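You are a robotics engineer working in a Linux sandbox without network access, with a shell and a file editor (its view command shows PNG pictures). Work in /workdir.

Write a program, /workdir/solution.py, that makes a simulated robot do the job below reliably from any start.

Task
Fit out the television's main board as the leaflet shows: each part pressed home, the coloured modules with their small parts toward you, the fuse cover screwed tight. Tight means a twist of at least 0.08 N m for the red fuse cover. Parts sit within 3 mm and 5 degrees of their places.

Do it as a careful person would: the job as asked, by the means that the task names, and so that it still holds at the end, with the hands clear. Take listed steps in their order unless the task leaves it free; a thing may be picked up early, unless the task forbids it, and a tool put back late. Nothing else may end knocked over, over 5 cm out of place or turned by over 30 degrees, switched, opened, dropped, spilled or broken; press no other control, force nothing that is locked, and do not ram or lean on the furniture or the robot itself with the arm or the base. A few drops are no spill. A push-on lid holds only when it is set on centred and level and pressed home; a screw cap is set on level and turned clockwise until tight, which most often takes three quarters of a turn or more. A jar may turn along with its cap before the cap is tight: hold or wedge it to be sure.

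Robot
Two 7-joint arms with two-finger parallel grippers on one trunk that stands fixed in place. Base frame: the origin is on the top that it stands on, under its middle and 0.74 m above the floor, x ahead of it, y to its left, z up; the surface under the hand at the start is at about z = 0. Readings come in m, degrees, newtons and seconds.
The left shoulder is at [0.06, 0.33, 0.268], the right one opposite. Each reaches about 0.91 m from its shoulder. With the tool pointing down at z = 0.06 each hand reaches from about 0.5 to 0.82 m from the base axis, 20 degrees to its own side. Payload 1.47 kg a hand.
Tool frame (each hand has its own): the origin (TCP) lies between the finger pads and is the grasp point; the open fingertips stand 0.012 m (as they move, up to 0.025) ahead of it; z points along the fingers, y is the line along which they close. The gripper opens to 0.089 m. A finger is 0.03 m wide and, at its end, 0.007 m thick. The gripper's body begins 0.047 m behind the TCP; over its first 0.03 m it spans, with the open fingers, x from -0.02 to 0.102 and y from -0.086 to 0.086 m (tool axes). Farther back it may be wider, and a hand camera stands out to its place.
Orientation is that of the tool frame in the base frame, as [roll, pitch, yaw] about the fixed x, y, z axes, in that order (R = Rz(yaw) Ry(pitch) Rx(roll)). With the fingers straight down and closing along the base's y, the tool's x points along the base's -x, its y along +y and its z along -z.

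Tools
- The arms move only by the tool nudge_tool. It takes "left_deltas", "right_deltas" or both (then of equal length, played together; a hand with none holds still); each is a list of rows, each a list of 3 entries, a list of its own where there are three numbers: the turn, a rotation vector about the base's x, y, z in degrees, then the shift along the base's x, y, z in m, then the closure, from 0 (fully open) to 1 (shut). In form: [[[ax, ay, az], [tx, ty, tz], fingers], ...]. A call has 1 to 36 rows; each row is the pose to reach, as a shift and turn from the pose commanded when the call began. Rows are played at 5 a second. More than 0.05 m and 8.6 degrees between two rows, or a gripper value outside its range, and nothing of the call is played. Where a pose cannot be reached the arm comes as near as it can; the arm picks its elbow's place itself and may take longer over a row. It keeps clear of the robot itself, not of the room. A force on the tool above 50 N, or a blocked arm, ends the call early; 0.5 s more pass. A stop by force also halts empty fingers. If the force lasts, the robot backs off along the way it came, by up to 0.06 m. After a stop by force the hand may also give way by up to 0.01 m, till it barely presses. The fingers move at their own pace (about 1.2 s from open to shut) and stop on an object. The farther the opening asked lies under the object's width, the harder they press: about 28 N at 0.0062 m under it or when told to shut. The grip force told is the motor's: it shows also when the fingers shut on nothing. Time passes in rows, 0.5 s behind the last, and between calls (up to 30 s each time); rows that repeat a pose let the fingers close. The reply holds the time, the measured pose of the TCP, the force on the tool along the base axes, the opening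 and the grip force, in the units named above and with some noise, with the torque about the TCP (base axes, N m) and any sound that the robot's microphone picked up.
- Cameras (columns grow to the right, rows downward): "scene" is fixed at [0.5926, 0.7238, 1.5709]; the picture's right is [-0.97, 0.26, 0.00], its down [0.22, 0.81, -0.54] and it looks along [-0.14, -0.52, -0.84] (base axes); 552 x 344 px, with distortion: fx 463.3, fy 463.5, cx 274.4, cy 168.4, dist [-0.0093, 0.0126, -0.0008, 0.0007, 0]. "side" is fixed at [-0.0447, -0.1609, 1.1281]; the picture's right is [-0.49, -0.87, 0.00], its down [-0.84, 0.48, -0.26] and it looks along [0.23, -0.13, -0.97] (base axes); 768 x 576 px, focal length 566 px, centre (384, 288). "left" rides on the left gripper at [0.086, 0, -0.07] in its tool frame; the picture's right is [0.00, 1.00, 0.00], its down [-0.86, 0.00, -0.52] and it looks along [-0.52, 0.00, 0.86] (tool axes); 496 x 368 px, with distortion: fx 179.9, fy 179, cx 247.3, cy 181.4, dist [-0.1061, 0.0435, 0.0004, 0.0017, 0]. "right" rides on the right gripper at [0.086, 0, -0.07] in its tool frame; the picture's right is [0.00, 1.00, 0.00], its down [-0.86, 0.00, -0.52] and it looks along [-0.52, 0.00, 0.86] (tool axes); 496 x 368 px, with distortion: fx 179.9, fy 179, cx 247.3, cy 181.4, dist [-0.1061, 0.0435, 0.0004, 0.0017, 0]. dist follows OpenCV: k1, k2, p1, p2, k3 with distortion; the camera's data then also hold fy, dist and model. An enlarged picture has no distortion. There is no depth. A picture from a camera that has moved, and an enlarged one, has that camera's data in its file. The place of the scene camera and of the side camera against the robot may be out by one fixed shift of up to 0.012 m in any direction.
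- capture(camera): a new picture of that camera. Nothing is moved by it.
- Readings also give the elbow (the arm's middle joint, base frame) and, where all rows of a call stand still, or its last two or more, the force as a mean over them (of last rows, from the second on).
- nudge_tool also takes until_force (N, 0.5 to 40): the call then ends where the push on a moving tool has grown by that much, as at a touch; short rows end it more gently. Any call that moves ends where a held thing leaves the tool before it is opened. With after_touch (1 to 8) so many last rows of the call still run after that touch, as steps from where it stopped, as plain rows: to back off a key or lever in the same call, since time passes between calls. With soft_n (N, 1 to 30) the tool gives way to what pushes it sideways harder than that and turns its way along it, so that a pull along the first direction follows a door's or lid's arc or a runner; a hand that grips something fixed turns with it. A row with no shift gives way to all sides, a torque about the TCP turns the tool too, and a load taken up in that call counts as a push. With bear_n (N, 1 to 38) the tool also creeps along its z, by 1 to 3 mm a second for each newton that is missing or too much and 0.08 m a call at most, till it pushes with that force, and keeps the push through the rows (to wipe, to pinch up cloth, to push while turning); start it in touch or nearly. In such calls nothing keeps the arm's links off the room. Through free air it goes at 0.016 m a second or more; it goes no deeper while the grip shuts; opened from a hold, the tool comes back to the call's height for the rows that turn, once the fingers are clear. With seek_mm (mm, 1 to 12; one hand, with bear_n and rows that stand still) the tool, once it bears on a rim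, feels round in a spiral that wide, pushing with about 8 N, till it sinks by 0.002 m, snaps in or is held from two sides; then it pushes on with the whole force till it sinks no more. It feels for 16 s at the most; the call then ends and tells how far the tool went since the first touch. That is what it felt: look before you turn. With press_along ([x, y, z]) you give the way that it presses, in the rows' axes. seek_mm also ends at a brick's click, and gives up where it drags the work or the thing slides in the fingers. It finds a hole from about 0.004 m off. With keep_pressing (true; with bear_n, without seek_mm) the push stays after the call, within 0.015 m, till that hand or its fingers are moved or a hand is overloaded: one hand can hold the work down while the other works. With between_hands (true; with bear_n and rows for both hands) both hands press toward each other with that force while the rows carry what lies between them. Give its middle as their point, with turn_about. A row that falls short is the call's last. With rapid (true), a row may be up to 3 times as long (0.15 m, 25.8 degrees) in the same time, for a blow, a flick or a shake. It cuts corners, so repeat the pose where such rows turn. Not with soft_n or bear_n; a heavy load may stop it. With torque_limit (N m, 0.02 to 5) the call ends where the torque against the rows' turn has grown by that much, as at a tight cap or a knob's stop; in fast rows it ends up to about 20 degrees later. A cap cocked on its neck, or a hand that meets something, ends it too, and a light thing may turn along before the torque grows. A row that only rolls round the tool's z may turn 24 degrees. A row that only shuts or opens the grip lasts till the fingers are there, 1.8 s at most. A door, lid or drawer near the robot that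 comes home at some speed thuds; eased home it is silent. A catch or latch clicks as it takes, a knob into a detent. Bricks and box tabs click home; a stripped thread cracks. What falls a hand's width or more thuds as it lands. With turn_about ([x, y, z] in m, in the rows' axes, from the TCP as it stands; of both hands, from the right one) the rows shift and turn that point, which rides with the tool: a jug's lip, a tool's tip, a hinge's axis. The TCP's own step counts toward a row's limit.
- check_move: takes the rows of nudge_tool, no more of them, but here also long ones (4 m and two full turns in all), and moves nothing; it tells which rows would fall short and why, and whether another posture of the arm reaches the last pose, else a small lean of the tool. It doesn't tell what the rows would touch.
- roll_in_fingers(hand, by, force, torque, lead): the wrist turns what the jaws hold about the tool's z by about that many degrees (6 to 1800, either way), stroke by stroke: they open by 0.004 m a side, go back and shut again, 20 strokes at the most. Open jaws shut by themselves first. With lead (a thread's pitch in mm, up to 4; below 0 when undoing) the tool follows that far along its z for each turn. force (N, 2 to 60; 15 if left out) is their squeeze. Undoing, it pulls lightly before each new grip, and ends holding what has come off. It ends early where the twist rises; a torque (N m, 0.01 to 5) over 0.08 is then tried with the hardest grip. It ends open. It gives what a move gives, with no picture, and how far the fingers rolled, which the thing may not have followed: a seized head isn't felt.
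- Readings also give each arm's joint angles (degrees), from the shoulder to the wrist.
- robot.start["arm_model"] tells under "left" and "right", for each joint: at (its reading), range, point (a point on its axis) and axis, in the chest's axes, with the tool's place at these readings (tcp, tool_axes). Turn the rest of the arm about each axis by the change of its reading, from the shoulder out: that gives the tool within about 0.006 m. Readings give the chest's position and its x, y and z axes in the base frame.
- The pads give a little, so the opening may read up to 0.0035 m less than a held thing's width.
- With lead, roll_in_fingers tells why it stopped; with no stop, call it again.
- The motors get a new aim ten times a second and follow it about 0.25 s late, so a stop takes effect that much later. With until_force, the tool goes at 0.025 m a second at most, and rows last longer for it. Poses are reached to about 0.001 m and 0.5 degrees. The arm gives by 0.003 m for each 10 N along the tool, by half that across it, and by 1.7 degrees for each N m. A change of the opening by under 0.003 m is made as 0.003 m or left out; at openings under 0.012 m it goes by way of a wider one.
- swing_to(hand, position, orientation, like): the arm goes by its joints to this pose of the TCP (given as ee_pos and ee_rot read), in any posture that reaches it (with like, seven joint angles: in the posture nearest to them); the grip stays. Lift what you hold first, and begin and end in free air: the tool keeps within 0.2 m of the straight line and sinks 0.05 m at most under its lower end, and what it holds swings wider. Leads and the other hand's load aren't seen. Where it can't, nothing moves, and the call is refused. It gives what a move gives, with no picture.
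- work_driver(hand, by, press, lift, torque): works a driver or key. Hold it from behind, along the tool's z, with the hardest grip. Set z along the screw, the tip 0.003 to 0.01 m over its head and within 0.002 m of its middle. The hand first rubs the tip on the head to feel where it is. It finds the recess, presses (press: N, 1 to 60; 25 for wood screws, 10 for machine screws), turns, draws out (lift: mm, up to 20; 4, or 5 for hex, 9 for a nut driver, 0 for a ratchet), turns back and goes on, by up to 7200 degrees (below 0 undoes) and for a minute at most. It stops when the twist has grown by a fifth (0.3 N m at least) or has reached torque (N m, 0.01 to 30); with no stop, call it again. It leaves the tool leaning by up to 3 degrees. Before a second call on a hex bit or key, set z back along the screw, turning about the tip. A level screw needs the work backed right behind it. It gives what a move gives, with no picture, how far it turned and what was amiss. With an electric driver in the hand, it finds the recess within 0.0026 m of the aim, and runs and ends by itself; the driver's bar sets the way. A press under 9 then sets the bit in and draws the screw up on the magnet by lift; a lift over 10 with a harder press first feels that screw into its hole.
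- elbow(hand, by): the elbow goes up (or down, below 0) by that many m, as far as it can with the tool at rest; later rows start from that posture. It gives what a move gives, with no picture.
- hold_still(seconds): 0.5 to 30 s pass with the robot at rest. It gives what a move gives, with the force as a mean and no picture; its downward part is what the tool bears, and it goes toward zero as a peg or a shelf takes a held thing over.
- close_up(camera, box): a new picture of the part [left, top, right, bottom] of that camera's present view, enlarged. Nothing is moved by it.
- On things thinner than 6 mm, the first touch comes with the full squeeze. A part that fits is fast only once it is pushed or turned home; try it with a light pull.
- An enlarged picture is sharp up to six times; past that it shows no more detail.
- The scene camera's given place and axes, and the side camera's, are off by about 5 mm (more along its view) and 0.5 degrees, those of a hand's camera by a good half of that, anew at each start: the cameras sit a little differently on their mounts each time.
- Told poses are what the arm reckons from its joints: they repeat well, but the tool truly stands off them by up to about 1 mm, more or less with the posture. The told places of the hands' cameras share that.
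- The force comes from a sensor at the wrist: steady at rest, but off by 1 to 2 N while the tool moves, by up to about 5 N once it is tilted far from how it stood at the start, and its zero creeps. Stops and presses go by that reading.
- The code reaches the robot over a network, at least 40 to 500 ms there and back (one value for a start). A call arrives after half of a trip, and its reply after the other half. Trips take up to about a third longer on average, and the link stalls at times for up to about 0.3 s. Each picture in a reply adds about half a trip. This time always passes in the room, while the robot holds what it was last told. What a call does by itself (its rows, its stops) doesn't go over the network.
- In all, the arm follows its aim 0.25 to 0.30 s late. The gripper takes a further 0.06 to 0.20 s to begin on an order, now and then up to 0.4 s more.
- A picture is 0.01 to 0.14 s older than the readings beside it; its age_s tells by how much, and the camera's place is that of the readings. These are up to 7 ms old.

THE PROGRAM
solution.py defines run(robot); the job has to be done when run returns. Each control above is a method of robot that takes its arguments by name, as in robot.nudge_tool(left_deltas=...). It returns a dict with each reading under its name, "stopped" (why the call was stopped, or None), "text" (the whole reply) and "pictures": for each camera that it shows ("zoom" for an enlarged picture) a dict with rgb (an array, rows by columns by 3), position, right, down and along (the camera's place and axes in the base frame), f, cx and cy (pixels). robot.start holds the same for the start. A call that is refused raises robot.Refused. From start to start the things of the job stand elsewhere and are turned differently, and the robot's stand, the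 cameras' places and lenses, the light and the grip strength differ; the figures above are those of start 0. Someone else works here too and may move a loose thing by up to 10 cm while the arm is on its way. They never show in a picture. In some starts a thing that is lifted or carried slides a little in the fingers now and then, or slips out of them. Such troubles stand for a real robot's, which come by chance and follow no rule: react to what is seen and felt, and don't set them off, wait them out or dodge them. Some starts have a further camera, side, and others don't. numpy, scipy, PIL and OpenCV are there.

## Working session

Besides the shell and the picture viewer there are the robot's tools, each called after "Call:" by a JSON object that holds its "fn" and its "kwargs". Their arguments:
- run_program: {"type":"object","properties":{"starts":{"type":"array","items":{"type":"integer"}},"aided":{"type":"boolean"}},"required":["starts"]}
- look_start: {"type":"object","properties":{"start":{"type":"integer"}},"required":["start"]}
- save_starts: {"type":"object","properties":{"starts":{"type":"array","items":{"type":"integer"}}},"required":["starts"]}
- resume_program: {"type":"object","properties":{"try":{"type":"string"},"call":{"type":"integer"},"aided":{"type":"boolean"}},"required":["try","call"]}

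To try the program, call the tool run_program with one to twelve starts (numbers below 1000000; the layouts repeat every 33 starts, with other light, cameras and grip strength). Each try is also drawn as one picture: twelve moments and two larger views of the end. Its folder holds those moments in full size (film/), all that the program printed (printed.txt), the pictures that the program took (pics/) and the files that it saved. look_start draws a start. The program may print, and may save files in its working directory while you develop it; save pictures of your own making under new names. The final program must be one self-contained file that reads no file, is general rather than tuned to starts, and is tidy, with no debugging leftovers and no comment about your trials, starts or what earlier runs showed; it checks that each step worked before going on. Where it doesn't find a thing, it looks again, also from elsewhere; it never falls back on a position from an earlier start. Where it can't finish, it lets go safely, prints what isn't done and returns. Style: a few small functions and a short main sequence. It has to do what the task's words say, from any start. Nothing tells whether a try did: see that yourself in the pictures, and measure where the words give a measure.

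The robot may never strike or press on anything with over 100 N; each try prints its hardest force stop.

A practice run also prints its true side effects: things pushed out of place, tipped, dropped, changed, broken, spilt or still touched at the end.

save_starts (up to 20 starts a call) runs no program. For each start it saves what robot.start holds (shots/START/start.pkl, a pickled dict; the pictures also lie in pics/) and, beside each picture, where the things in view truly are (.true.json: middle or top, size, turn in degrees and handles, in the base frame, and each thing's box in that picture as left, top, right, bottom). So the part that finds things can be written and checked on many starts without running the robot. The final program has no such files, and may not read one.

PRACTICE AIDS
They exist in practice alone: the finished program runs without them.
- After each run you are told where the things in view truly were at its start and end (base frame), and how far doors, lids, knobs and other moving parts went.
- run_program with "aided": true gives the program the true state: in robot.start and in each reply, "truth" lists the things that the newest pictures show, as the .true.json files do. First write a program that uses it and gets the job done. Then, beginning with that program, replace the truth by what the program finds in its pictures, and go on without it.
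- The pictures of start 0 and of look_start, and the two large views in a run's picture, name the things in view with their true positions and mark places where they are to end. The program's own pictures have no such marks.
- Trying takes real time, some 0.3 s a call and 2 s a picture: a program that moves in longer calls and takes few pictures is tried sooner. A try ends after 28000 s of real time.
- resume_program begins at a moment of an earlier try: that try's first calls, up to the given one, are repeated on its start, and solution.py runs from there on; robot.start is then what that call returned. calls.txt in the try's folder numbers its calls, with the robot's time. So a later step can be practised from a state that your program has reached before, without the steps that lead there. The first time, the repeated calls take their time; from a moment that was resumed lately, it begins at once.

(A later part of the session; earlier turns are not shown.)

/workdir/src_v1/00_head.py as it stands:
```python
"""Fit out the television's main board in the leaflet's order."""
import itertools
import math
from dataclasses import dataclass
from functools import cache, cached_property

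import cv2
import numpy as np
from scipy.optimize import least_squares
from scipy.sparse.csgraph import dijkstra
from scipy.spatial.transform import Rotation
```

```bash
cd /workdir && wc -l src/*.py dev/hooks.py && cat src/00_head.py src/10_geometry.py src/15_models.py src/16_palette.py
```

```text
   12 src/00_head.py
  161 src/10_geometry.py
   98 src/15_models.py
   19 src/16_palette.py
  120 src/20_arm.py
  118 src/25_clearance.py
  177 src/30_vision.py
  150 src/35_search.py
  102 src/40_motion.py
  126 src/50_cell.py
  129 src/55_survey.py
  192 src/60_plan.py
  136 src/70_handle.py
   16 src/80_job.py
   57 dev/hooks.py
 1613 total
"""Fit out the television's main board in the leaflet's order."""
import itertools
import math
from contextlib import suppress
from dataclasses import dataclass
from functools import cache, cached_property

import cv2
import numpy as np
from scipy.optimize import least_squares
from scipy.sparse.csgraph import dijkstra
from scipy.spatial.transform import Rotation
# ---------------------------------------------------------------- poses and solids

MM = 0.001
X, Y, Z = np.eye(3)


def unit(v):
    return v / np.maximum(np.linalg.norm(v, axis=-1, keepdims=True), 1e-12)


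def pose(at=(0, 0, 0), axes=np.eye(3)):
    out = np.eye(4)
    out[:3, :3], out[:3, 3] = axes, at
    return out


def turn(axis, degrees):
    return pose(axes=Rotation.from_rotvec(np.radians(degrees) * np.asarray(axis)).as_matrix())


def inverse(T):
    return pose(-T[:3, :3].T @ T[:3, 3], T[:3, :3].T)


def apply(T, points):
    return np.asarray(points) @ T[:3, :3].T + T[:3, 3]


def displaced(T, step):
    """T shifted by step[:3] and turned about its own origin by the rotation vector step[3:], in outer axes."""
    return pose(T[:3, 3] + step[:3], Rotation.from_rotvec(step[3:]).as_matrix() @ T[:3, :3])


def step_between(A, B):
    return np.r_[B[:3, 3] - A[:3, 3], Rotation.from_matrix(B[:3, :3] @ A[:3, :3].T).as_rotvec()]


def spread(shift_mm, degrees, axes=np.eye(3), pivot=np.zeros(3)):
    """How far a pose may be out: a column for each of three shifts along the axes and three turns about them."""
    ways = np.block([[axes, np.cross(pivot, axes.T).T], [0 * axes, axes]])
    return ways * (np.r_[np.ones(3) * shift_mm * MM, np.radians(np.ones(3) * degrees)] + 1e-6)


def angle(a, b):
    """Degrees between unit vectors."""
    return np.degrees(np.arccos(np.clip((a * b).sum(-1), -1, 1)))


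def lattice(xs, ys, zs=(0.0,)):
    return np.array(list(itertools.product(xs, ys, zs)))


def around(centre, radius):
    """Points all round the centre."""
    return centre + radius * unit(lattice(*[(-1, 0, 1)] * 3))


class Solid:
    """A convex body between two polygons (mm), with its faces for ray casting and its edges for matching."""

    def __init__(self, colour, low, high, bevel=0.0, smooth=False):
        self.colour, self.bevel, self.smooth = colour, bevel * MM, smooth
        low, high = np.array(low, float) * MM, np.array(high, float) * MM
        self.corners = np.vstack([low, high])
        self.middle = (self.corners.min(0) + self.corners.max(0)) / 2
        self.half = np.ptp(self.corners, axis=0) / 2
        n = len(low)
        sides = unit(np.cross(np.roll(low, -1, 0) - low, high - low))
        lid = unit(np.cross(low[1] - low[0], low[2] - low[1]))
        self.normals = np.vstack([sides, -lid, lid])
        self.offsets = (self.normals * np.vstack([low, low[0], high[0]])).sum(1)
        rows = []
        for i in range(n):
            j = (i + 1) % n
            for a, b, face, soft in ((low[i], low[j], -lid, 0), (high[i], high[j], lid, 0),
                                     (low[i], high[i], sides[i - 1], smooth)):
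                count = int(np.clip(np.round(np.linalg.norm(b - a) / (2 * MM)), smooth, 30))
                rows += [np.r_[a + (b - a) * (k + 0.5) / count, unit(b - a), sides[i], face, soft]
                         for k in range(count)]
        self.edges = np.reshape(rows, (-1, 13))

    def shifted(self, by):
        return Solid(self.colour, *np.split(self.corners / MM + by, 2), self.bevel / MM, self.smooth)

    def depth(self, eye, rays):
        """Where each ray enters, in units of its length; inf for a miss."""
        slope = rays @ self.normals.T
        reach = (self.offsets - self.normals @ eye) / np.where(np.abs(slope) < 1e-12, 1e-12, slope)
        enter = np.where(slope <= -1e-12, reach, -np.inf).max(1)
        leave = np.where(slope > -1e-12, reach, np.inf).min(1)
        return np.where((enter <= leave) & (enter > 0), enter, np.inf)

    def outline(self, eye):
        """Points and directions of the edges that face the eye, and which of them are contours."""
        point, along, one, other, soft = np.split(self.edges, [3, 6, 9, 12], axis=1)
        faces = [((eye - point) * normal).sum(1) > 0 for normal in (one, other)]
        contour = faces[0] != faces[1]
        keep = contour | (faces[0] & (soft[:, 0] == 0))
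        outward = unit(np.cross(along, eye - point))
        outward *= np.sign((outward * (one + other)).sum(1, keepdims=True))
        outward = np.where(contour[:, None], outward, unit(one + other))
        core = (one + other) / (1 + (one * other).sum(1, keepdims=True))
        return point[keep], (self.bevel * (outward - core))[keep], along[keep], contour[keep]


def span(extent):
    return (-extent / 2, extent / 2) if np.isscalar(extent) else extent


def block(colour, x, y, z, at=(0, 0), bevel=0.0):
    """A box; each extent is a range, or a size about the middle."""
    (x0, x1), (y0, y1) = np.add(span(x), at[0]), np.add(span(y), at[1])
    low, high = ([(x0, y0, h), (x1, y0, h), (x1, y1, h), (x0, y1, h)] for h in span(z))
    return Solid(colour, low, high, bevel)


def drum(colour, diameter, z, at=(0, 0), bevel=0.0, top=None):
    """An upright cylinder, or a cone that narrows to the diameter top."""
    angles = np.arange(24) * np.pi / 12
    circle = np.c_[np.cos(angles), np.sin(angles)] * 1.004 / 2
    low, high = (np.c_[circle * d + at, np.full(24, h)] for d, h in zip((diameter, top or diameter), z))
    return Solid(colour, low, high, bevel, smooth=True)


def paint(solid):
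    """A patch of colour that has no edges to match."""
    solid.edges = np.empty((0, 13))
    return solid


def cast(bodies, eye, rays):
    """Depth and colour of the first solid on each ray; bodies are (solids, pose) pairs."""
    depth, colour = np.full(len(rays), np.inf), np.full(len(rays), -1)
    lengths = np.linalg.norm(rays, axis=1)
    for solids, T in bodies:
        start, ways = apply(inverse(T), eye), rays @ T[:3, :3]
        for solid in solids:
            to = solid.middle - start
            near = np.flatnonzero(to @ to - (ways @ to / lengths) ** 2 <= solid.half @ solid.half)
            found = solid.depth(start, ways[near])
            first = found < depth[near]
            depth[near[first]], colour[near[first]] = found[first], solid.colour
    return depth, colour


class Skin:
    """Points spread evenly over what shows of some solids from six sides; each stands for the same area."""

    def __init__(self, solids, count=400):
        corners = np.vstack([solid.corners for solid in solids])
        low, size = corners.min(0), np.ptp(corners, axis=0)
        self.area, rows = 2 * size @ np.roll(size, 1) / count, []
        for normal in (X, Y, Z, -X, -Y, -Z):
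            counts = np.where(normal, 1, np.ceil(size / np.sqrt(self.area))).astype(int)
            eye = low + size / 2 + 50 * normal
            rays = low + size * (np.array(list(np.ndindex(*counts))) + 0.5) / counts - eye
            depth, colour = cast([(solids, np.eye(4))], eye, rays)
            hit = np.isfinite(depth)
            rows.append(np.c_[eye + rays[hit] * depth[hit, None], np.tile(normal, (hit.sum(), 1)), colour[hit]])
        self.points, self.normals, colours = np.split(np.vstack(rows), [3, 6], axis=1)
        self.colours = colours[:, 0].astype(int)
# ---------------------------------------------------------------- the parts and the bench, in mm
# A part's frame lies in the middle of its foot: x across its thickness, y along its width, z up.

WOOD, SLATE, CIRCUIT, PAPER, BLACK, METAL, WHITE, RED, ORANGE, COPPER, YELLOW, GREEN, BLUE, UNKNOWN = range(14)


@dataclass(eq=False)
class Kind:
    name: str
    solids: list
    socket: list
    marks: tuple = ()           # details that tell its ends apart
    seat: float = 29.0          # height of its foot once home
    mouth: float = 37.0         # height of its foot where it first meets the board's fittings
    lean: float = 16.0          # degrees that the tool may lean as it puts the part in
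    ways: int = 2               # how many ways round it may go in

    def __post_init__(self):
        corners = np.vstack([solid.corners for solid in self.solids])
        self.middle = Z * corners[:, 2].max() / 2
        self.half = np.abs(corners - self.middle).max(0)
        self.corners, self.radius = corners, np.linalg.norm(corners - self.middle, axis=1).max()
        self.hull = block(UNKNOWN, *(2 * self.half[:2] / MM + 2), (0, 2 * self.half[2] / MM + 1))
        self.skin = Skin(self.solids)
        self.round = self.ways > 2
        self.spins = np.array([turn(Z, 360 * way / self.ways) for way in range(self.ways)])


def collar(colour, x, y, wall=2.4, top=37):
    """A socket's frame; the hollow is drawn as a thin lid."""
    return [block(colour, x, y, (29, top)), block(UNKNOWN, x - 2 * wall, y - 2 * wall, (top, top + 0.02))]


def ring(colour, outer, inner, top):
    return [drum(colour, outer, (29, top)), drum(UNKNOWN, inner, (top, top + 0.02))]


def module(name, colour):
    small_parts = paint(block(UNKNOWN, (-0.9, -0.8), 42, (9, 37)))
    return Kind(f"{name} module", [block(colour, 12, 46, (38, 49), bevel=1.2), block(colour, 1.6, 44, (8, 38)),
                                   block(colour, 5, 38, (0, 8), bevel=0.8), small_parts],
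                collar(colour, 11.6, 44, wall=2.7), ways=1)


MODULES = {name: module(name, colour) for name, colour in
           dict(blue=BLUE, yellow=YELLOW, red=RED, white=WHITE, green=GREEN).items()}
FLYBACK = Kind("flyback transformer",
               [drum(BLACK, 32, (7, 47.8)), drum(BLACK, 32, (47.8, 51), top=26), drum(RED, 12, (51, 58)),
                drum(RED, 12, (58, 60), top=8), block(YELLOW, 17, 23, (0, 7), bevel=0.8),
                *(block(BLACK, 10.5, 10, (10, 45.7), at=(0, y), bevel=1.2) for y in (-18, 18))],
               collar(BLACK, 23.6, 29.6))
SINK = Kind("heat sink", [block(METAL, 9, 18, (0, 34)), paint(block(METAL, 3, 31, (0, 34))),
                          *(block(METAL, 18, 1.2, (0, 34), at=(0, y)) for y in (-15.4, -12.2, -9, 9, 12.2, 15.4))],
            [block(METAL, 4.3, 10.2, (29, 48.8))], marks=(block(UNKNOWN, 6.4, 12.4, (-0.05, 0)),), mouth=49)
CAN = Kind("shield can", [block(COPPER, 25.4, 55.4, (0, 55), bevel=0.3)], collar(METAL, 30.4, 60.6, wall=1.9, top=34.2),
           marks=tuple(drum(BLACK, 3.6, (55, 55.05), at=(0, y)) for y in (-13.8, 0, 13.8)), mouth=79)
CAPACITOR = Kind("capacitor", [drum(BLUE, 24.5, (0, 41.8), bevel=1), drum(METAL, 19, (41.8, 42))],
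                 ring(METAL, 32, 25.8, 39), mouth=39, ways=12)
TUNER = Kind("tuner", [block(METAL, 18, 54, (6.5, 46.6), bevel=0.5), block(YELLOW, 7.3, 44.5, (0, 6.5), bevel=0.8)],
             collar(BLACK, 13.6, 51.7))
RELAY = Kind("relay", [block(ORANGE, 17.6, 21.6, (11.5, 35), bevel=1.2), block(BLACK, 18, 22, (7, 11.5), bevel=0.5),
                       block(YELLOW, 11.5, 14.5, (0, 7), bevel=0.8)], collar(BLACK, 17.7, 21.4))
FUSE = Kind("fuse", [drum(WHITE, 6, (6, 26)), *(drum(METAL, 6.3, z, bevel=0.5) for z in ((0, 6), (26, 32)))],
            ring(BLACK, 13.9, 6.7, 48), seat=30, mouth=48, lean=46, ways=12)
COVER = Kind("fuse cover", [drum(RED, 23.2, (0, 27.5))], [], marks=(drum(UNKNOWN, 15, (-0.05, 0)),),
             seat=41.5, mouth=62, lean=1, ways=12)
POWER = Kind("power transformer",
             [block(BLACK, 16.3, 44, (7, 45)), block(YELLOW, 35.5, 28.8, (14.4, 37.3), bevel=3),
              block(YELLOW, 20.5, 26.5, (0, 7), bevel=0.8),
              *(block(BLACK, 35.6, 31.5, z) for z in ((7, 8.6), (12.7, 14.4), (37.3, 39.1)))], collar(BLACK, 27.7, 33.7))

# The leaflet's steps, with each socket's place from the middle of the board.
STEPS = [(MODULES["blue"], (72.6, -8.9)), (MODULES["yellow"], (72.6, 58.3)), (MODULES["red"], (72.6, 125.4)),
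         (FLYBACK, (72.6, -128.1)), (SINK, (72.6, -70.0)), (SINK, (5.5, -22.0)),
         (MODULES["white"], (5.5, 45.2)), (MODULES["green"], (5.5, 122.2)), (CAN, (5.5, 45.2)), (CAN, (5.5, 122.2)),
         (CAPACITOR, (5.5, -78.1)), (CAPACITOR, (5.5, -130.2)), (TUNER, (-65.6, 120.1)),
         (RELAY, (-65.6, 54.9)), (RELAY, (-65.6, 7.9)), (FUSE, (-65.6, -45.2)), (COVER, (-65.6, -45.2)),
         (POWER, (-65.6, -118.3))]

FRAME = [block(CIRCUIT, 211, 331, (27, 29)),
         *(block(BLUE, 221, 16.5, (0, 32), at=(0, y), bevel=0.8) for y in (-173.7, 173.7)),
         *(block(BLUE, 221, 16, (0, 27), at=(0, y)) for y in (-158, 158)),
         *(drum(METAL, 16, (32, 36.5), at=(x, y), bevel=0.6) for x in (-98.3, 98.3) for y in (-169.3, 169.3))]
SOCKETS = [solid.shifted((*at, 0)) for kind, at in STEPS for solid in kind.socket]
BOARD = FRAME + SOCKETS
TRAYS = [block(SLATE, (-99.5, 75.3), (237, 418), (0, 6)), block(SLATE, (-99.5, 36), (-416, -238), (0, 6))]
NESTS = [*(block(SLATE, 13, 47, (6, 13.5), at) for at in ((-13, 282), (47, 282), (-13, 368), (47, 368), (-73, 368))),
         *(block(SLATE, 22, 26, (6, 13.5), at=(-72.5, y)) for y in (-268, -325)),
         block(SLATE, 16, 55, (6, 13.5), at=(-73, 282)), block(SLATE, 28, 33, (6, 13.5), at=(-2, -277)),
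         block(SLATE, 32, 37, (6, 13.5), at=(-2, -366.5)), drum(SLATE, 16, (6, 18.5), at=(-73, -385))]
RACKS = [(list(MODULES.values()), [(-13, 282, 7), (47, 282, 7), (-13, 368, 7), (47, 368, 7), (-73, 368, 7)]),
         ([FUSE], [(-73, -385, 6)])]
TABLE = [block(WOOD, (-415, 435), (-575, 1500), (-40, 0))]
SURROUNDS = [block(UNKNOWN, (430, 600), (-700, 1500), (0, 1500)), block(UNKNOWN, (-900, 600), (-700, -570), (0, 1500)),
             block(UNKNOWN, (-130, 170), (505, 1200), (0, 25)), block(UNKNOWN, (140, 435), (650, 1300), (0, 300))]
# The leaflet on its stand, in a frame that leans back as it does.
LEAFLET = [Solid(PAPER, *([(0, y, 0), (168, y, 91), (0, y, 302)] for y in (210, -210)))]
LEAFLET_LEAN = turn(Y, 28.5)
# How each colour looks beside the bench's wood: shades of a mean tone (see View.tones) and its three spreads.
PALETTE = {
    WOOD: [(-0.18, 0.02, 0.02, 0.21, 0.03, 0.03), (0.07, 0.00, 0.01, 0.18, 0.03, 0.03)],
    SLATE: [(-0.44, -0.15, -0.27, 0.23, 0.03, 0.03)],
    CIRCUIT: [(-0.18, 0.14, 0.23, 0.20, 0.03, 0.05), (-0.11, 0.09, 0.11, 0.22, 0.03, 0.05),
              (0.14, 0.02, -0.04, 0.19, 0.03, 0.05), (0.48, -0.08, -0.18, 0.20, 0.04, 0.04)],
    PAPER: [(-0.46, 0.10, 0.05, 0.21, 0.04, 0.06), (-0.03, -0.02, -0.06, 0.22, 0.03, 0.05),
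            (0.33, -0.12, -0.20, 0.29, 0.03, 0.03)],
    BLACK: [(-1.17, 0.00, -0.08, 0.31, 0.06, 0.09), (-0.70, -0.12, -0.24, 0.34, 0.03, 0.04)],
    METAL: [(0.09, -0.12, -0.18, 0.23, 0.03, 0.04), (0.49, -0.15, -0.23, 0.24, 0.03, 0.04)],
    WHITE: [(-0.34, -0.11, -0.17, 0.31, 0.03, 0.04), (0.69, -0.15, -0.23, 0.15, 0.03, 0.03)],
    RED: [(-0.86, 0.78, -0.04, 0.25, 0.15, 0.08), (-0.20, 0.72, -0.19, 0.24, 0.15, 0.04)],
    ORANGE: [(-0.33, 0.42, 0.48, 0.29, 0.03, 0.08), (-0.11, 0.33, 0.24, 0.27, 0.04, 0.08)],
    COPPER: [(-0.62, 0.27, 0.47, 0.16, 0.03, 0.08), (-0.04, 0.13, 0.24, 0.25, 0.04, 0.04),
             (0.56, -0.04, 0.09, 0.16, 0.07, 0.06)],
    YELLOW: [(-0.52, 0.10, 0.70, 0.25, 0.05, 0.27), (0.18, 0.02, 0.52, 0.20, 0.03, 0.12)],
    GREEN: [(-0.10, -0.64, 0.14, 0.34, 0.14, 0.09)],
    BLUE: [(-0.33, -0.36, -0.66, 0.23, 0.03, 0.03), (-0.14, -0.29, -0.58, 0.28, 0.03, 0.04)],
}
```

```bash
cd /workdir && cat src/20_arm.py src/25_clearance.py src/40_motion.py
```

```text
# ---------------------------------------------------------------- the arms' geometry
# Joint angles are in degrees and in the right arm's sense; lengths are those of an arm stretched upward.

SHOULDER = {"left": np.array([0.06, 0.33, 0.268]), "right": np.array([0.06, -0.33, 0.268])}
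SENSE = {"left": np.array([-1, 1, -1, 1, -1, 1, -1]), "right": np.ones(7)}
ELBOW, WRIST = np.array([0.0525, 0, 0.293]), np.array([-0.025, 0, 0.6355])
TOOL = pose([-0.101, 0, 0.8824], np.diag([-1, -1, 1]))
PIVOTS = np.array([0 * Z, 0 * Z, 0 * Z, ELBOW, WRIST, WRIST, TOOL[:3, 3]])
LOWEST, HIGHEST = np.array([-175, -116, -175, -3, -175, -95, -175]), np.array([175, 118, 175, 181, 175, 178, 175])
DOWN = pose(axes=np.diag([-1, 1, -1]))
CAMERA = pose([0.086, 0, -0.07], np.array([[0, 1, 0], [-0.8555, 0, -0.5178], [-0.5178, 0, 0.8555]]).T)
WIDEST = 88.9 * MM


def beads(a, b, radius):
    """Balls (centre and radius) that fill a capsule given in mm."""
    count = 1 + int(np.ceil(np.linalg.norm(np.subtract(b, a)) / (0.8 * radius)))
    return np.c_[np.linspace(a, b, count), np.full(count, radius)] * MM


LIMBS = [(0, beads((0, 0, -240), (0, 0, -110), 50)), (1, beads((0, 0, -70), (0, 0, 5), 52)),
         (2, beads((0, 65, 0), (0, 65, 110), 50)), (2, beads((0, 0, 130), (0, 0, 200), 48)),
         (3, beads((15, 0, 230), (52, 0, 293), 48)), (4, beads((52, -60, 293), (-25, -50, 390), 46)),
         (4, beads((-25, 0, 400), (-25, 0, 470), 43)), (5, beads((-25, -30, 500), (-25, -60, 530), 33)),
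         (5, beads((-25, -68, 560), (-25, -85, 635), 35)), (6, beads((-25, -55, 635), (-25, 0, 635), 43)),
         (6, beads((-101, 0, 615), (-101, 0, 700), 42))]
LINK_BALLS = np.vstack([balls for _, balls in LIMBS])
LINK_OF = np.concatenate([[link] * len(balls) for link, balls in LIMBS])
BODY_BALLS = np.vstack([beads((0, -14, -105), (0, 14, -105), 38), beads((0, 0, -150), (0, 0, -130), 42),
                        beads((0, -24, -67), (0, 24, -67), 20), beads((-43, 0, -92), (-43, 0, -106), 19),
                        beads((45, 0, -110), (75, 0, -95), 14), beads((89, -4, -74), (89, 4, -74), 22)])


def tip_ahead(opening):
    """How far the fingertips stand ahead of the TCP."""
    return np.sqrt(0.055 ** 2 - (opening / 2 - 0.009) ** 2) - 0.0299


@cache
def finger_balls(opening):
    """Points on both fingers and balls round their knuckles, in the tool frame."""
    inner, tip = opening / 2 / MM, tip_ahead(opening) / MM
    skin = [(x, y, tip - back, 0) for back in (0, 5, 10, 16, 23, 31, 40, 50) for x in (-15.5, -8, 0, 8, 15.5)
            for y in (inner, inner + 7 + 0.44 * back)]
    finger = np.vstack([np.array(skin) * MM, beads((0, inner + 22, tip - 64), (0, 42, -90), 20)])
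    return np.vstack([finger, finger * [1, -1, 1, 1]])


def moved(T, balls):
    return np.c_[apply(T, balls[:, :3]), balls[:, 3]]


def spin(axis, degrees):
    cross = np.cross(np.eye(3), axis)
    angle = np.radians(degrees)[..., None, None]
    return np.eye(3) + np.sin(angle) * cross + (1 - np.cos(angle)) * (cross @ cross)


def links(side, joints):
    """How each link is displaced from the stretched arm, for rows of joint angles."""
    out = np.tile(pose(SHOULDER[side]), (len(joints), 8, 1, 1))
    for j, pivot in enumerate(PIVOTS):
        R, before = spin(Y if j % 2 else Z, joints[:, j]), out[:, j, :3, :3]
        out[:, j + 1, :3, :3] = before @ R
        out[:, j + 1, :3, 3] = out[:, j, :3, 3] + (before @ (pivot - R @ pivot)[..., None])[..., 0]
    return out


def tool_pose(side, joints):
    return links(side, joints[None])[0, 7] @ TOOL


def arm_balls(side, joints, hand):
    """Centres of the links' balls and then of the hand's (given in the tool frame), for rows of joint angles."""
    local = np.vstack([LINK_BALLS[:, :3] * [1, SENSE[side][0], 1], apply(TOOL, hand[:, :3])])
    frames = links(side, joints)[:, np.r_[LINK_OF, np.full(len(hand), 7)], :3]
    return np.einsum("nbij,bj->nbi", frames[..., :3], local) + frames[..., 3]


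def postures(side, T):
    """Joint angles that reach the tool pose T: a row for each branch and angle of the last joint, NaN if none."""
    q7 = np.repeat(np.arange(-168.0, 169, 4), 2)
    R6 = T[:3, :3] @ TOOL[:3, :3].T @ spin(Z, -q7)
    seen = (SHOULDER[side] - T[:3, 3]) @ R6 - (WRIST - TOOL[:3, 3])
    forearm = WRIST - ELBOW
    with np.errstate(invalid="ignore"):
        bend = np.arccos(((seen ** 2).sum(1) - ELBOW @ ELBOW - forearm @ forearm)
                         / (2 * np.linalg.norm(ELBOW) * np.linalg.norm(forearm)))
        q4 = np.degrees(bend + np.arctan2(*ELBOW[::2]) - np.arctan2(*forearm[::2]))
        wanted = -spin(Y, -q4) @ ELBOW - forearm
        q6 = np.degrees(np.resize([1, -1], len(q7)) * np.arccos(wanted[:, 2] / np.hypot(seen[:, 0], seen[:, 2]))
                        - np.arctan2(seen[:, 0], seen[:, 2]))
    tipped = (spin(Y, q6) @ seen[..., None])[..., 0]
    q5 = np.degrees(np.arctan2(0, wanted[:, 0]) - np.arctan2(tipped[:, 1], tipped[:, 0]))
    R3 = R6 @ (spin(Y, q4) @ spin(Z, q5) @ spin(Y, q6)).transpose(0, 2, 1)
    shoulder = np.degrees(np.c_[np.arctan2(R3[:, 1, 2], R3[:, 0, 2]), np.arccos(np.clip(R3[:, 2, 2], -1, 1)),
                                np.arctan2(R3[:, 2, 1], -R3[:, 2, 0])])
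    rest = np.c_[q4, q5, q6, q7]
    joints = np.vstack([np.c_[shoulder, rest], np.c_[shoulder * [1, -1, 1] + [180, 0, 180], rest]])
    joints = (joints + 180) % 360 - 180
    joints[~((joints > LOWEST + 4) & (joints < HIGHEST - 4)).all(1)] = np.nan
    return joints


def casing(balls):
    return block(UNKNOWN, *np.c_[(balls[:, :3] - balls[:, 3:]).min(0), (balls[:, :3] + balls[:, 3:]).max(0)] / MM)


LIMB_SOLIDS = {side: [casing(balls * [1, sense[0], 1, 1]) for _, balls in LIMBS] for side, sense in SENSE.items()}
PALM = block(UNKNOWN, 42, 172, (-160, -47))


def limbs(side, joints, tcp, opening):
    """The arm and its hand as bodies that may hide things."""
    inner, tip = opening / 2 / MM, tip_ahead(opening) / MM
    finger = Solid(UNKNOWN, *([(-16, inner, z), (16, inner, z), (16, inner + thick, z), (-16, inner + thick, z)]
                              for z, thick in ((tip - 75, 42), (tip + 1, 8))))
    frames = links(side, joints[None])[0]
    return [([finger, PALM], tcp), ([finger], tcp @ turn(Z, 180)),
            *(([solid], frames[link]) for solid, (link, _) in zip(LIMB_SOLIDS[side], LIMBS))]
# ---------------------------------------------------------------- keeping clear

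FAR, SAFE, LINK_MARGIN, ARMS_APART = 40 * MM, 12 * MM, 8 * MM, 14 * MM
LEVER = np.radians([0.65, 0.65, 0.5, 0.55, 0.3, 0.28, 0.12])        # about how far a degree moves the hand
PARKED = np.array([0.0, -20, 0, 68, 0, 122, 0])
EASY = np.array([90, 70, 90, 150, 175, 175, 175])
STAND = [drum(UNKNOWN, 100, (0, 78)), block(UNKNOWN, (-105, 78), 66, (72, 135)),
         block(UNKNOWN, (-260, 20), 220, (780, 1300)),
         *(solid for y in (-330, 330) for solid in (drum(UNKNOWN, 128, (0, 12), at=(60, y)),
                                                    block(UNKNOWN, (-40, 60), 60, (0, 55), at=(0, y))))]
MAST = beads((-12, 0, 140), (-190, 0, 800), 32)


class Obstacles:
    """Boxes round the solids of (solids, pose) bodies, and balls."""

    def __init__(self, bodies, balls):
        boxes = [(T @ pose(solid.middle), solid.half, 0.0) for solids, T in bodies for solid in solids]
        boxes += [(pose(ball[:3]), np.zeros(3), ball[3]) for ball in balls]
        frames, self.half, self.radius = (np.array(column) for column in zip(*boxes))
        self.middle, self.axes = frames[:, :3, 3], frames[:, :3, :3]
        extent = (np.abs(self.axes) @ self.half[..., None])[..., 0] + self.radius[:, None] + FAR
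        self.low, self.high = self.middle - extent, self.middle + extent

    def gaps(self, centres, radii):
        """The least clearance of each row of balls, FAR at most."""
        centres = np.ascontiguousarray(centres.transpose(0, 2, 1))
        low, high = (centres - radii).min(2), (centres + radii).max(2)
        row, box = np.nonzero(((low[:, None] < self.high) & (high[:, None] > self.low)).all(2))
        local = self.axes[box].transpose(0, 2, 1) @ (centres[row] - self.middle[box, :, None])
        out = np.abs(local) - self.half[box, :, None]
        distance = np.sqrt((np.maximum(out, 0) ** 2).sum(1)) + np.minimum(out.max(1), 0)
        gaps = np.full(len(centres), FAR)
        np.minimum.at(gaps, row, (distance - radii).min(1) - self.radius[box])
        return gaps

    def hand_gaps(self, poses, hand):
        poses = np.asarray(poses)
        return np.minimum(*(self.gaps(balls[:, :3] @ poses[:, :3, :3].transpose(0, 2, 1) + poses[:, None, :3, 3], balls[:, 3])
                            for balls in (hand[hand[:, 3] > 0], hand[hand[:, 3] == 0])))

    def link_gaps(self, side, joints, hand):
        """Clearance of the links from these obstacles, and of the links and the hand from one another."""
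        hand = hand[(hand[:, 3] > 0) | (np.arange(len(hand)) % 9 == 0)]
        centres = arm_balls(side, joints, hand)
        radii, link = np.r_[LINK_BALLS[:, 3], hand[:, 3]], np.r_[LINK_OF, np.full(len(hand), 7)]
        a, b = np.nonzero((link - link[:, None] >= 3) | ((link == 7) & (link[:, None] == 5)))
        room = radii[a] + radii[b] + 14 * MM * (link[a] < 5)
        own = (np.linalg.norm(centres[:, a] - centres[:, b], axis=2) - room).min(1)
        limbs = (link >= 2) & (link < 7)
        return np.minimum(own, self.gaps(centres[:, limbs], radii[limbs] + LINK_MARGIN))

    def arm_gaps(self, side, joints, hand):
        return np.minimum(self.link_gaps(side, joints, hand), self.hand_gaps(links(side, joints)[:, 7] @ TOOL, hand))


def hand_balls(opening, load=np.empty((0, 3))):
    """The gripper and the points of what it holds, in the tool frame."""
    return np.vstack([BODY_BALLS, finger_balls(opening), np.c_[load, np.zeros(len(load))]])


def stride(a, b):
    return np.linalg.norm((b - a) * LEVER, axis=-1)


def find_way(side, start, goal, hand, obstacles, rng, detour=False):
    """Postures to pass through from start to goal with straight moves of the joints, or None."""
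    def gaps(joints):
        return obstacles.arm_gaps(side, joints, hand)

    def free(a, b):
        line = np.linspace(a, b, 3 + int(stride(a, b) / (12 * MM)))
        need = np.minimum(SAFE, np.minimum(*(gap - 2 * MM + 0.1 * stride(end, line) for end, gap in ends)))
        return all((gaps(line[part]) >= need[part]).all() for part in np.s_[::4, :])

    ends = list(zip((start, goal), gaps(np.array([start, goal]))))
    if not detour and free(start, goal):
        return [goal]
    for scatter in (20, 35, 55):
        share = rng.choice([0, 0.25, 0.5, 0.75, 1], (160, 1))
        raised = rng.random((160, 1)) * scatter / 55
        nodes = (start + share * (goal - start)) * (1 - raised) + raised * PARKED
        nodes = np.clip(nodes + rng.normal(size=nodes.shape) * scatter * 0.6, LOWEST + 8, HIGHEST - 8)
        nodes = np.vstack([start, goal, nodes[gaps(nodes) > 2 * SAFE][:60]])
        length, checked = stride(nodes[:, None], nodes) + 0.1, set()
        length[:2, :2] = 0
        for _ in range(80):
            before = dijkstra(length, indices=1, return_predecessors=True)[1]
            way = [0]
            while way[-1] > 1 or len(way) == 1:
                way.append(before[way[-1]])
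            if way[-1] < 0:
                break
            for a, b in zip(way, way[1:]):
                if (a, b) not in checked and not free(nodes[a], nodes[b]):
                    length[a, b] = length[b, a] = 0
                    break
                checked.add((a, b))
            else:
                return list(nodes[way[1:]])
    return None


def reachable(side, poses, hand, obstacles, near):
    """The best posture for moving straight through the tool poses: (cost, joints at the first), or None."""
    rows = np.array([postures(side, T) for T in poses])
    rows = rows[:, (rows[..., 5] > 10).all(0) & (stride(rows[:-1], rows[1:]) < 0.3).all(0)]
    slack = np.minimum(rows - LOWEST, HIGHEST - rows).min((0, 2))
    elbows = links(side, rows[-1])[:, 3, 2] @ np.r_[ELBOW, 1]
    cost = (0.5 * stride(near, rows[0]) + 0.02 * np.maximum(20 - slack, 0) + 2 * (0.56 - elbows)
            + 0.01 * np.maximum(45 - rows[..., 3].min(0), 0) + 0.01 * np.maximum(np.abs(rows[0]) - EASY, 0).sum(1))
    for some in np.split(np.argsort(cost), [6]):
        if len(some):
            gap = np.min([obstacles.link_gaps(side, joints[some], hand) for joints in rows], 0)
            total = np.where(gap < 4 * MM, np.inf, cost[some] + 15 * np.maximum(0.025 - gap, 0))
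            if total.min() < np.inf:
                return total.min(), rows[0, some[total.argmin()]]
    return None
# ---------------------------------------------------------------- moving an arm

class Setback(Exception):
    """A step didn't go as planned."""


class NoWay(Setback):
    """No clear way was found for an arm."""


class Arm:
    def __init__(self, robot, side):
        self.robot, self.side = robot, side
        self.mount = np.eye(4)      # the camera's true pose from its told one
        self.wood = np.zeros(3)     # the tone of the bench in that camera
        self.closure = 0.0
        self.part = self.grasp = None
        self.read(robot.start)

    def read(self, reply):
        def reading(name):
            return np.array(reply[f"{self.side}_{name}"], float)

        self.tcp = pose(reading("ee_pos"), Rotation.from_euler("xyz", reading("ee_rot"), degrees=True).as_matrix())
        self.joints = reading("joint angles") * SENSE[self.side]
        self.force, self.opening = reading("contact_force"), float(reading("opening"))
        self.stopped = reply.get("stopped")
        self.heard = " ".join(line for line in reply.get("text", "").split("\n") if line.startswith("heard"))
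        return reply

    def call(self, control, **arguments):
        self.stopped = None
        try:
            reply = self.read(getattr(self.robot, control)(**arguments))
        except self.robot.Refused as refusal:
            raise Setback(f"{control} was refused: {refusal}") from None
        if self.part and self.opening < 0.4 * self.grasp.width:
            lost, self.part = self.part, None
            raise Setback(f"the {lost.kind.name} slipped out of the fingers")
        return reply

    def hand(self):
        """The balls of the gripper and of what it holds."""
        if not self.part:
            return hand_balls(self.opening)
        return hand_balls(self.opening, apply(inverse(self.grasp.tool), self.part.kind.skin.points[::5]))

    def play(self, steps, **options):
        rows = [[np.degrees(step[3:]).tolist(), step[:3].tolist(), self.closure] for step in steps]
        self.call("nudge_tool", **{f"{self.side}_deltas": rows}, **options)

    def shift(self, by):
        """Move by so much and come to rest, so that the force reads true."""
        self.play([np.r_[by, 0, 0, 0]] * 3)

    def slide(self, goal, pace=25 * MM, **options):
        """Go straight to the goal, so far a row."""
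        step = step_between(self.tcp, goal)
        count = int(np.clip(np.ceil(max(np.linalg.norm(step[:3]) / pace, np.degrees(np.linalg.norm(step[3:])) / 6)), 1, 35))
        self.play([step * min(1, row / count) for row in range(1, count + 2)], **options)

    def feel_way(self, goal, force=8):
        """Go to the goal through what should be free air."""
        self.slide(goal, until_force=force)
        if self.stopped or np.linalg.norm(self.tcp[:3, 3] - goal[:3, 3]) > 4 * MM:
            raise Setback(f"the {self.side} hand met something: {self.stopped}")

    def set_opening(self, opening):
        self.closure = float(np.clip(1 - opening / WIDEST, 0, 1))
        self.play([np.zeros(6)])

    def swing(self, joints):
        """One straight move of the joints; it fails if the tool doesn't arrive."""
        goal = tool_pose(self.side, joints)
        self.call("swing_to", hand=self.side, position=goal[:3, 3].tolist(), like=(joints * SENSE[self.side]).tolist(),
                  orientation=Rotation.from_matrix(goal[:3, :3]).as_euler("xyz", degrees=True).tolist())
        if self.stopped or np.linalg.norm(self.tcp[:3, 3] - goal[:3, 3]) > 10 * MM:
            raise Setback(f"the {self.side} arm didn't arrive: {self.stopped}")

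    def hops(self, goal, least):
        """Split a straight move of the joints till the tool keeps close to a straight line in each piece."""
        for count in range(least, 8):
            line = np.linspace(self.joints, goal, 8 * count + 1)
            path = (links(self.side, line)[:, 7] @ TOOL)[:, :3, 3]
            chords = np.concatenate([np.linspace(a, b, 9)[:-1] for a, b in zip(path[::8], path[8::8])])
            if np.linalg.norm(path[:-1] - chords, axis=1).max() < 0.1 and (chords - path[:-1])[:, 2].max() < 0.035:
                break
        return line[8::8]

    def picture(self, points=None):
        """An enlarged picture that takes in the points, or the whole view."""
        lens = self.robot.start["pictures"][self.side]
        size = np.array(lens["rgb"].shape[1::-1])
        low, high = np.zeros(2), size
        if points is not None:
            local = apply(inverse(self.tcp @ CAMERA @ self.mount), points)
            flat = np.clip(local[:, :2] / np.maximum(local[:, 2:], 0.01), -1.4, 1.4)
            bulge = np.polyval([*lens["dist"][1::-1], 1], (flat ** 2).sum(1, keepdims=True))
            pixels = flat * bulge * lens["f"] + [lens["cx"], lens["cy"]]
            low = np.clip(pixels.min(0), 0, size - 20)
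            high = np.clip(pixels.max(0), low + 20, size)
        return self.robot.close_up(camera=self.side, box=np.round([*low, *high]).astype(int).tolist())["pictures"]["zoom"]
```

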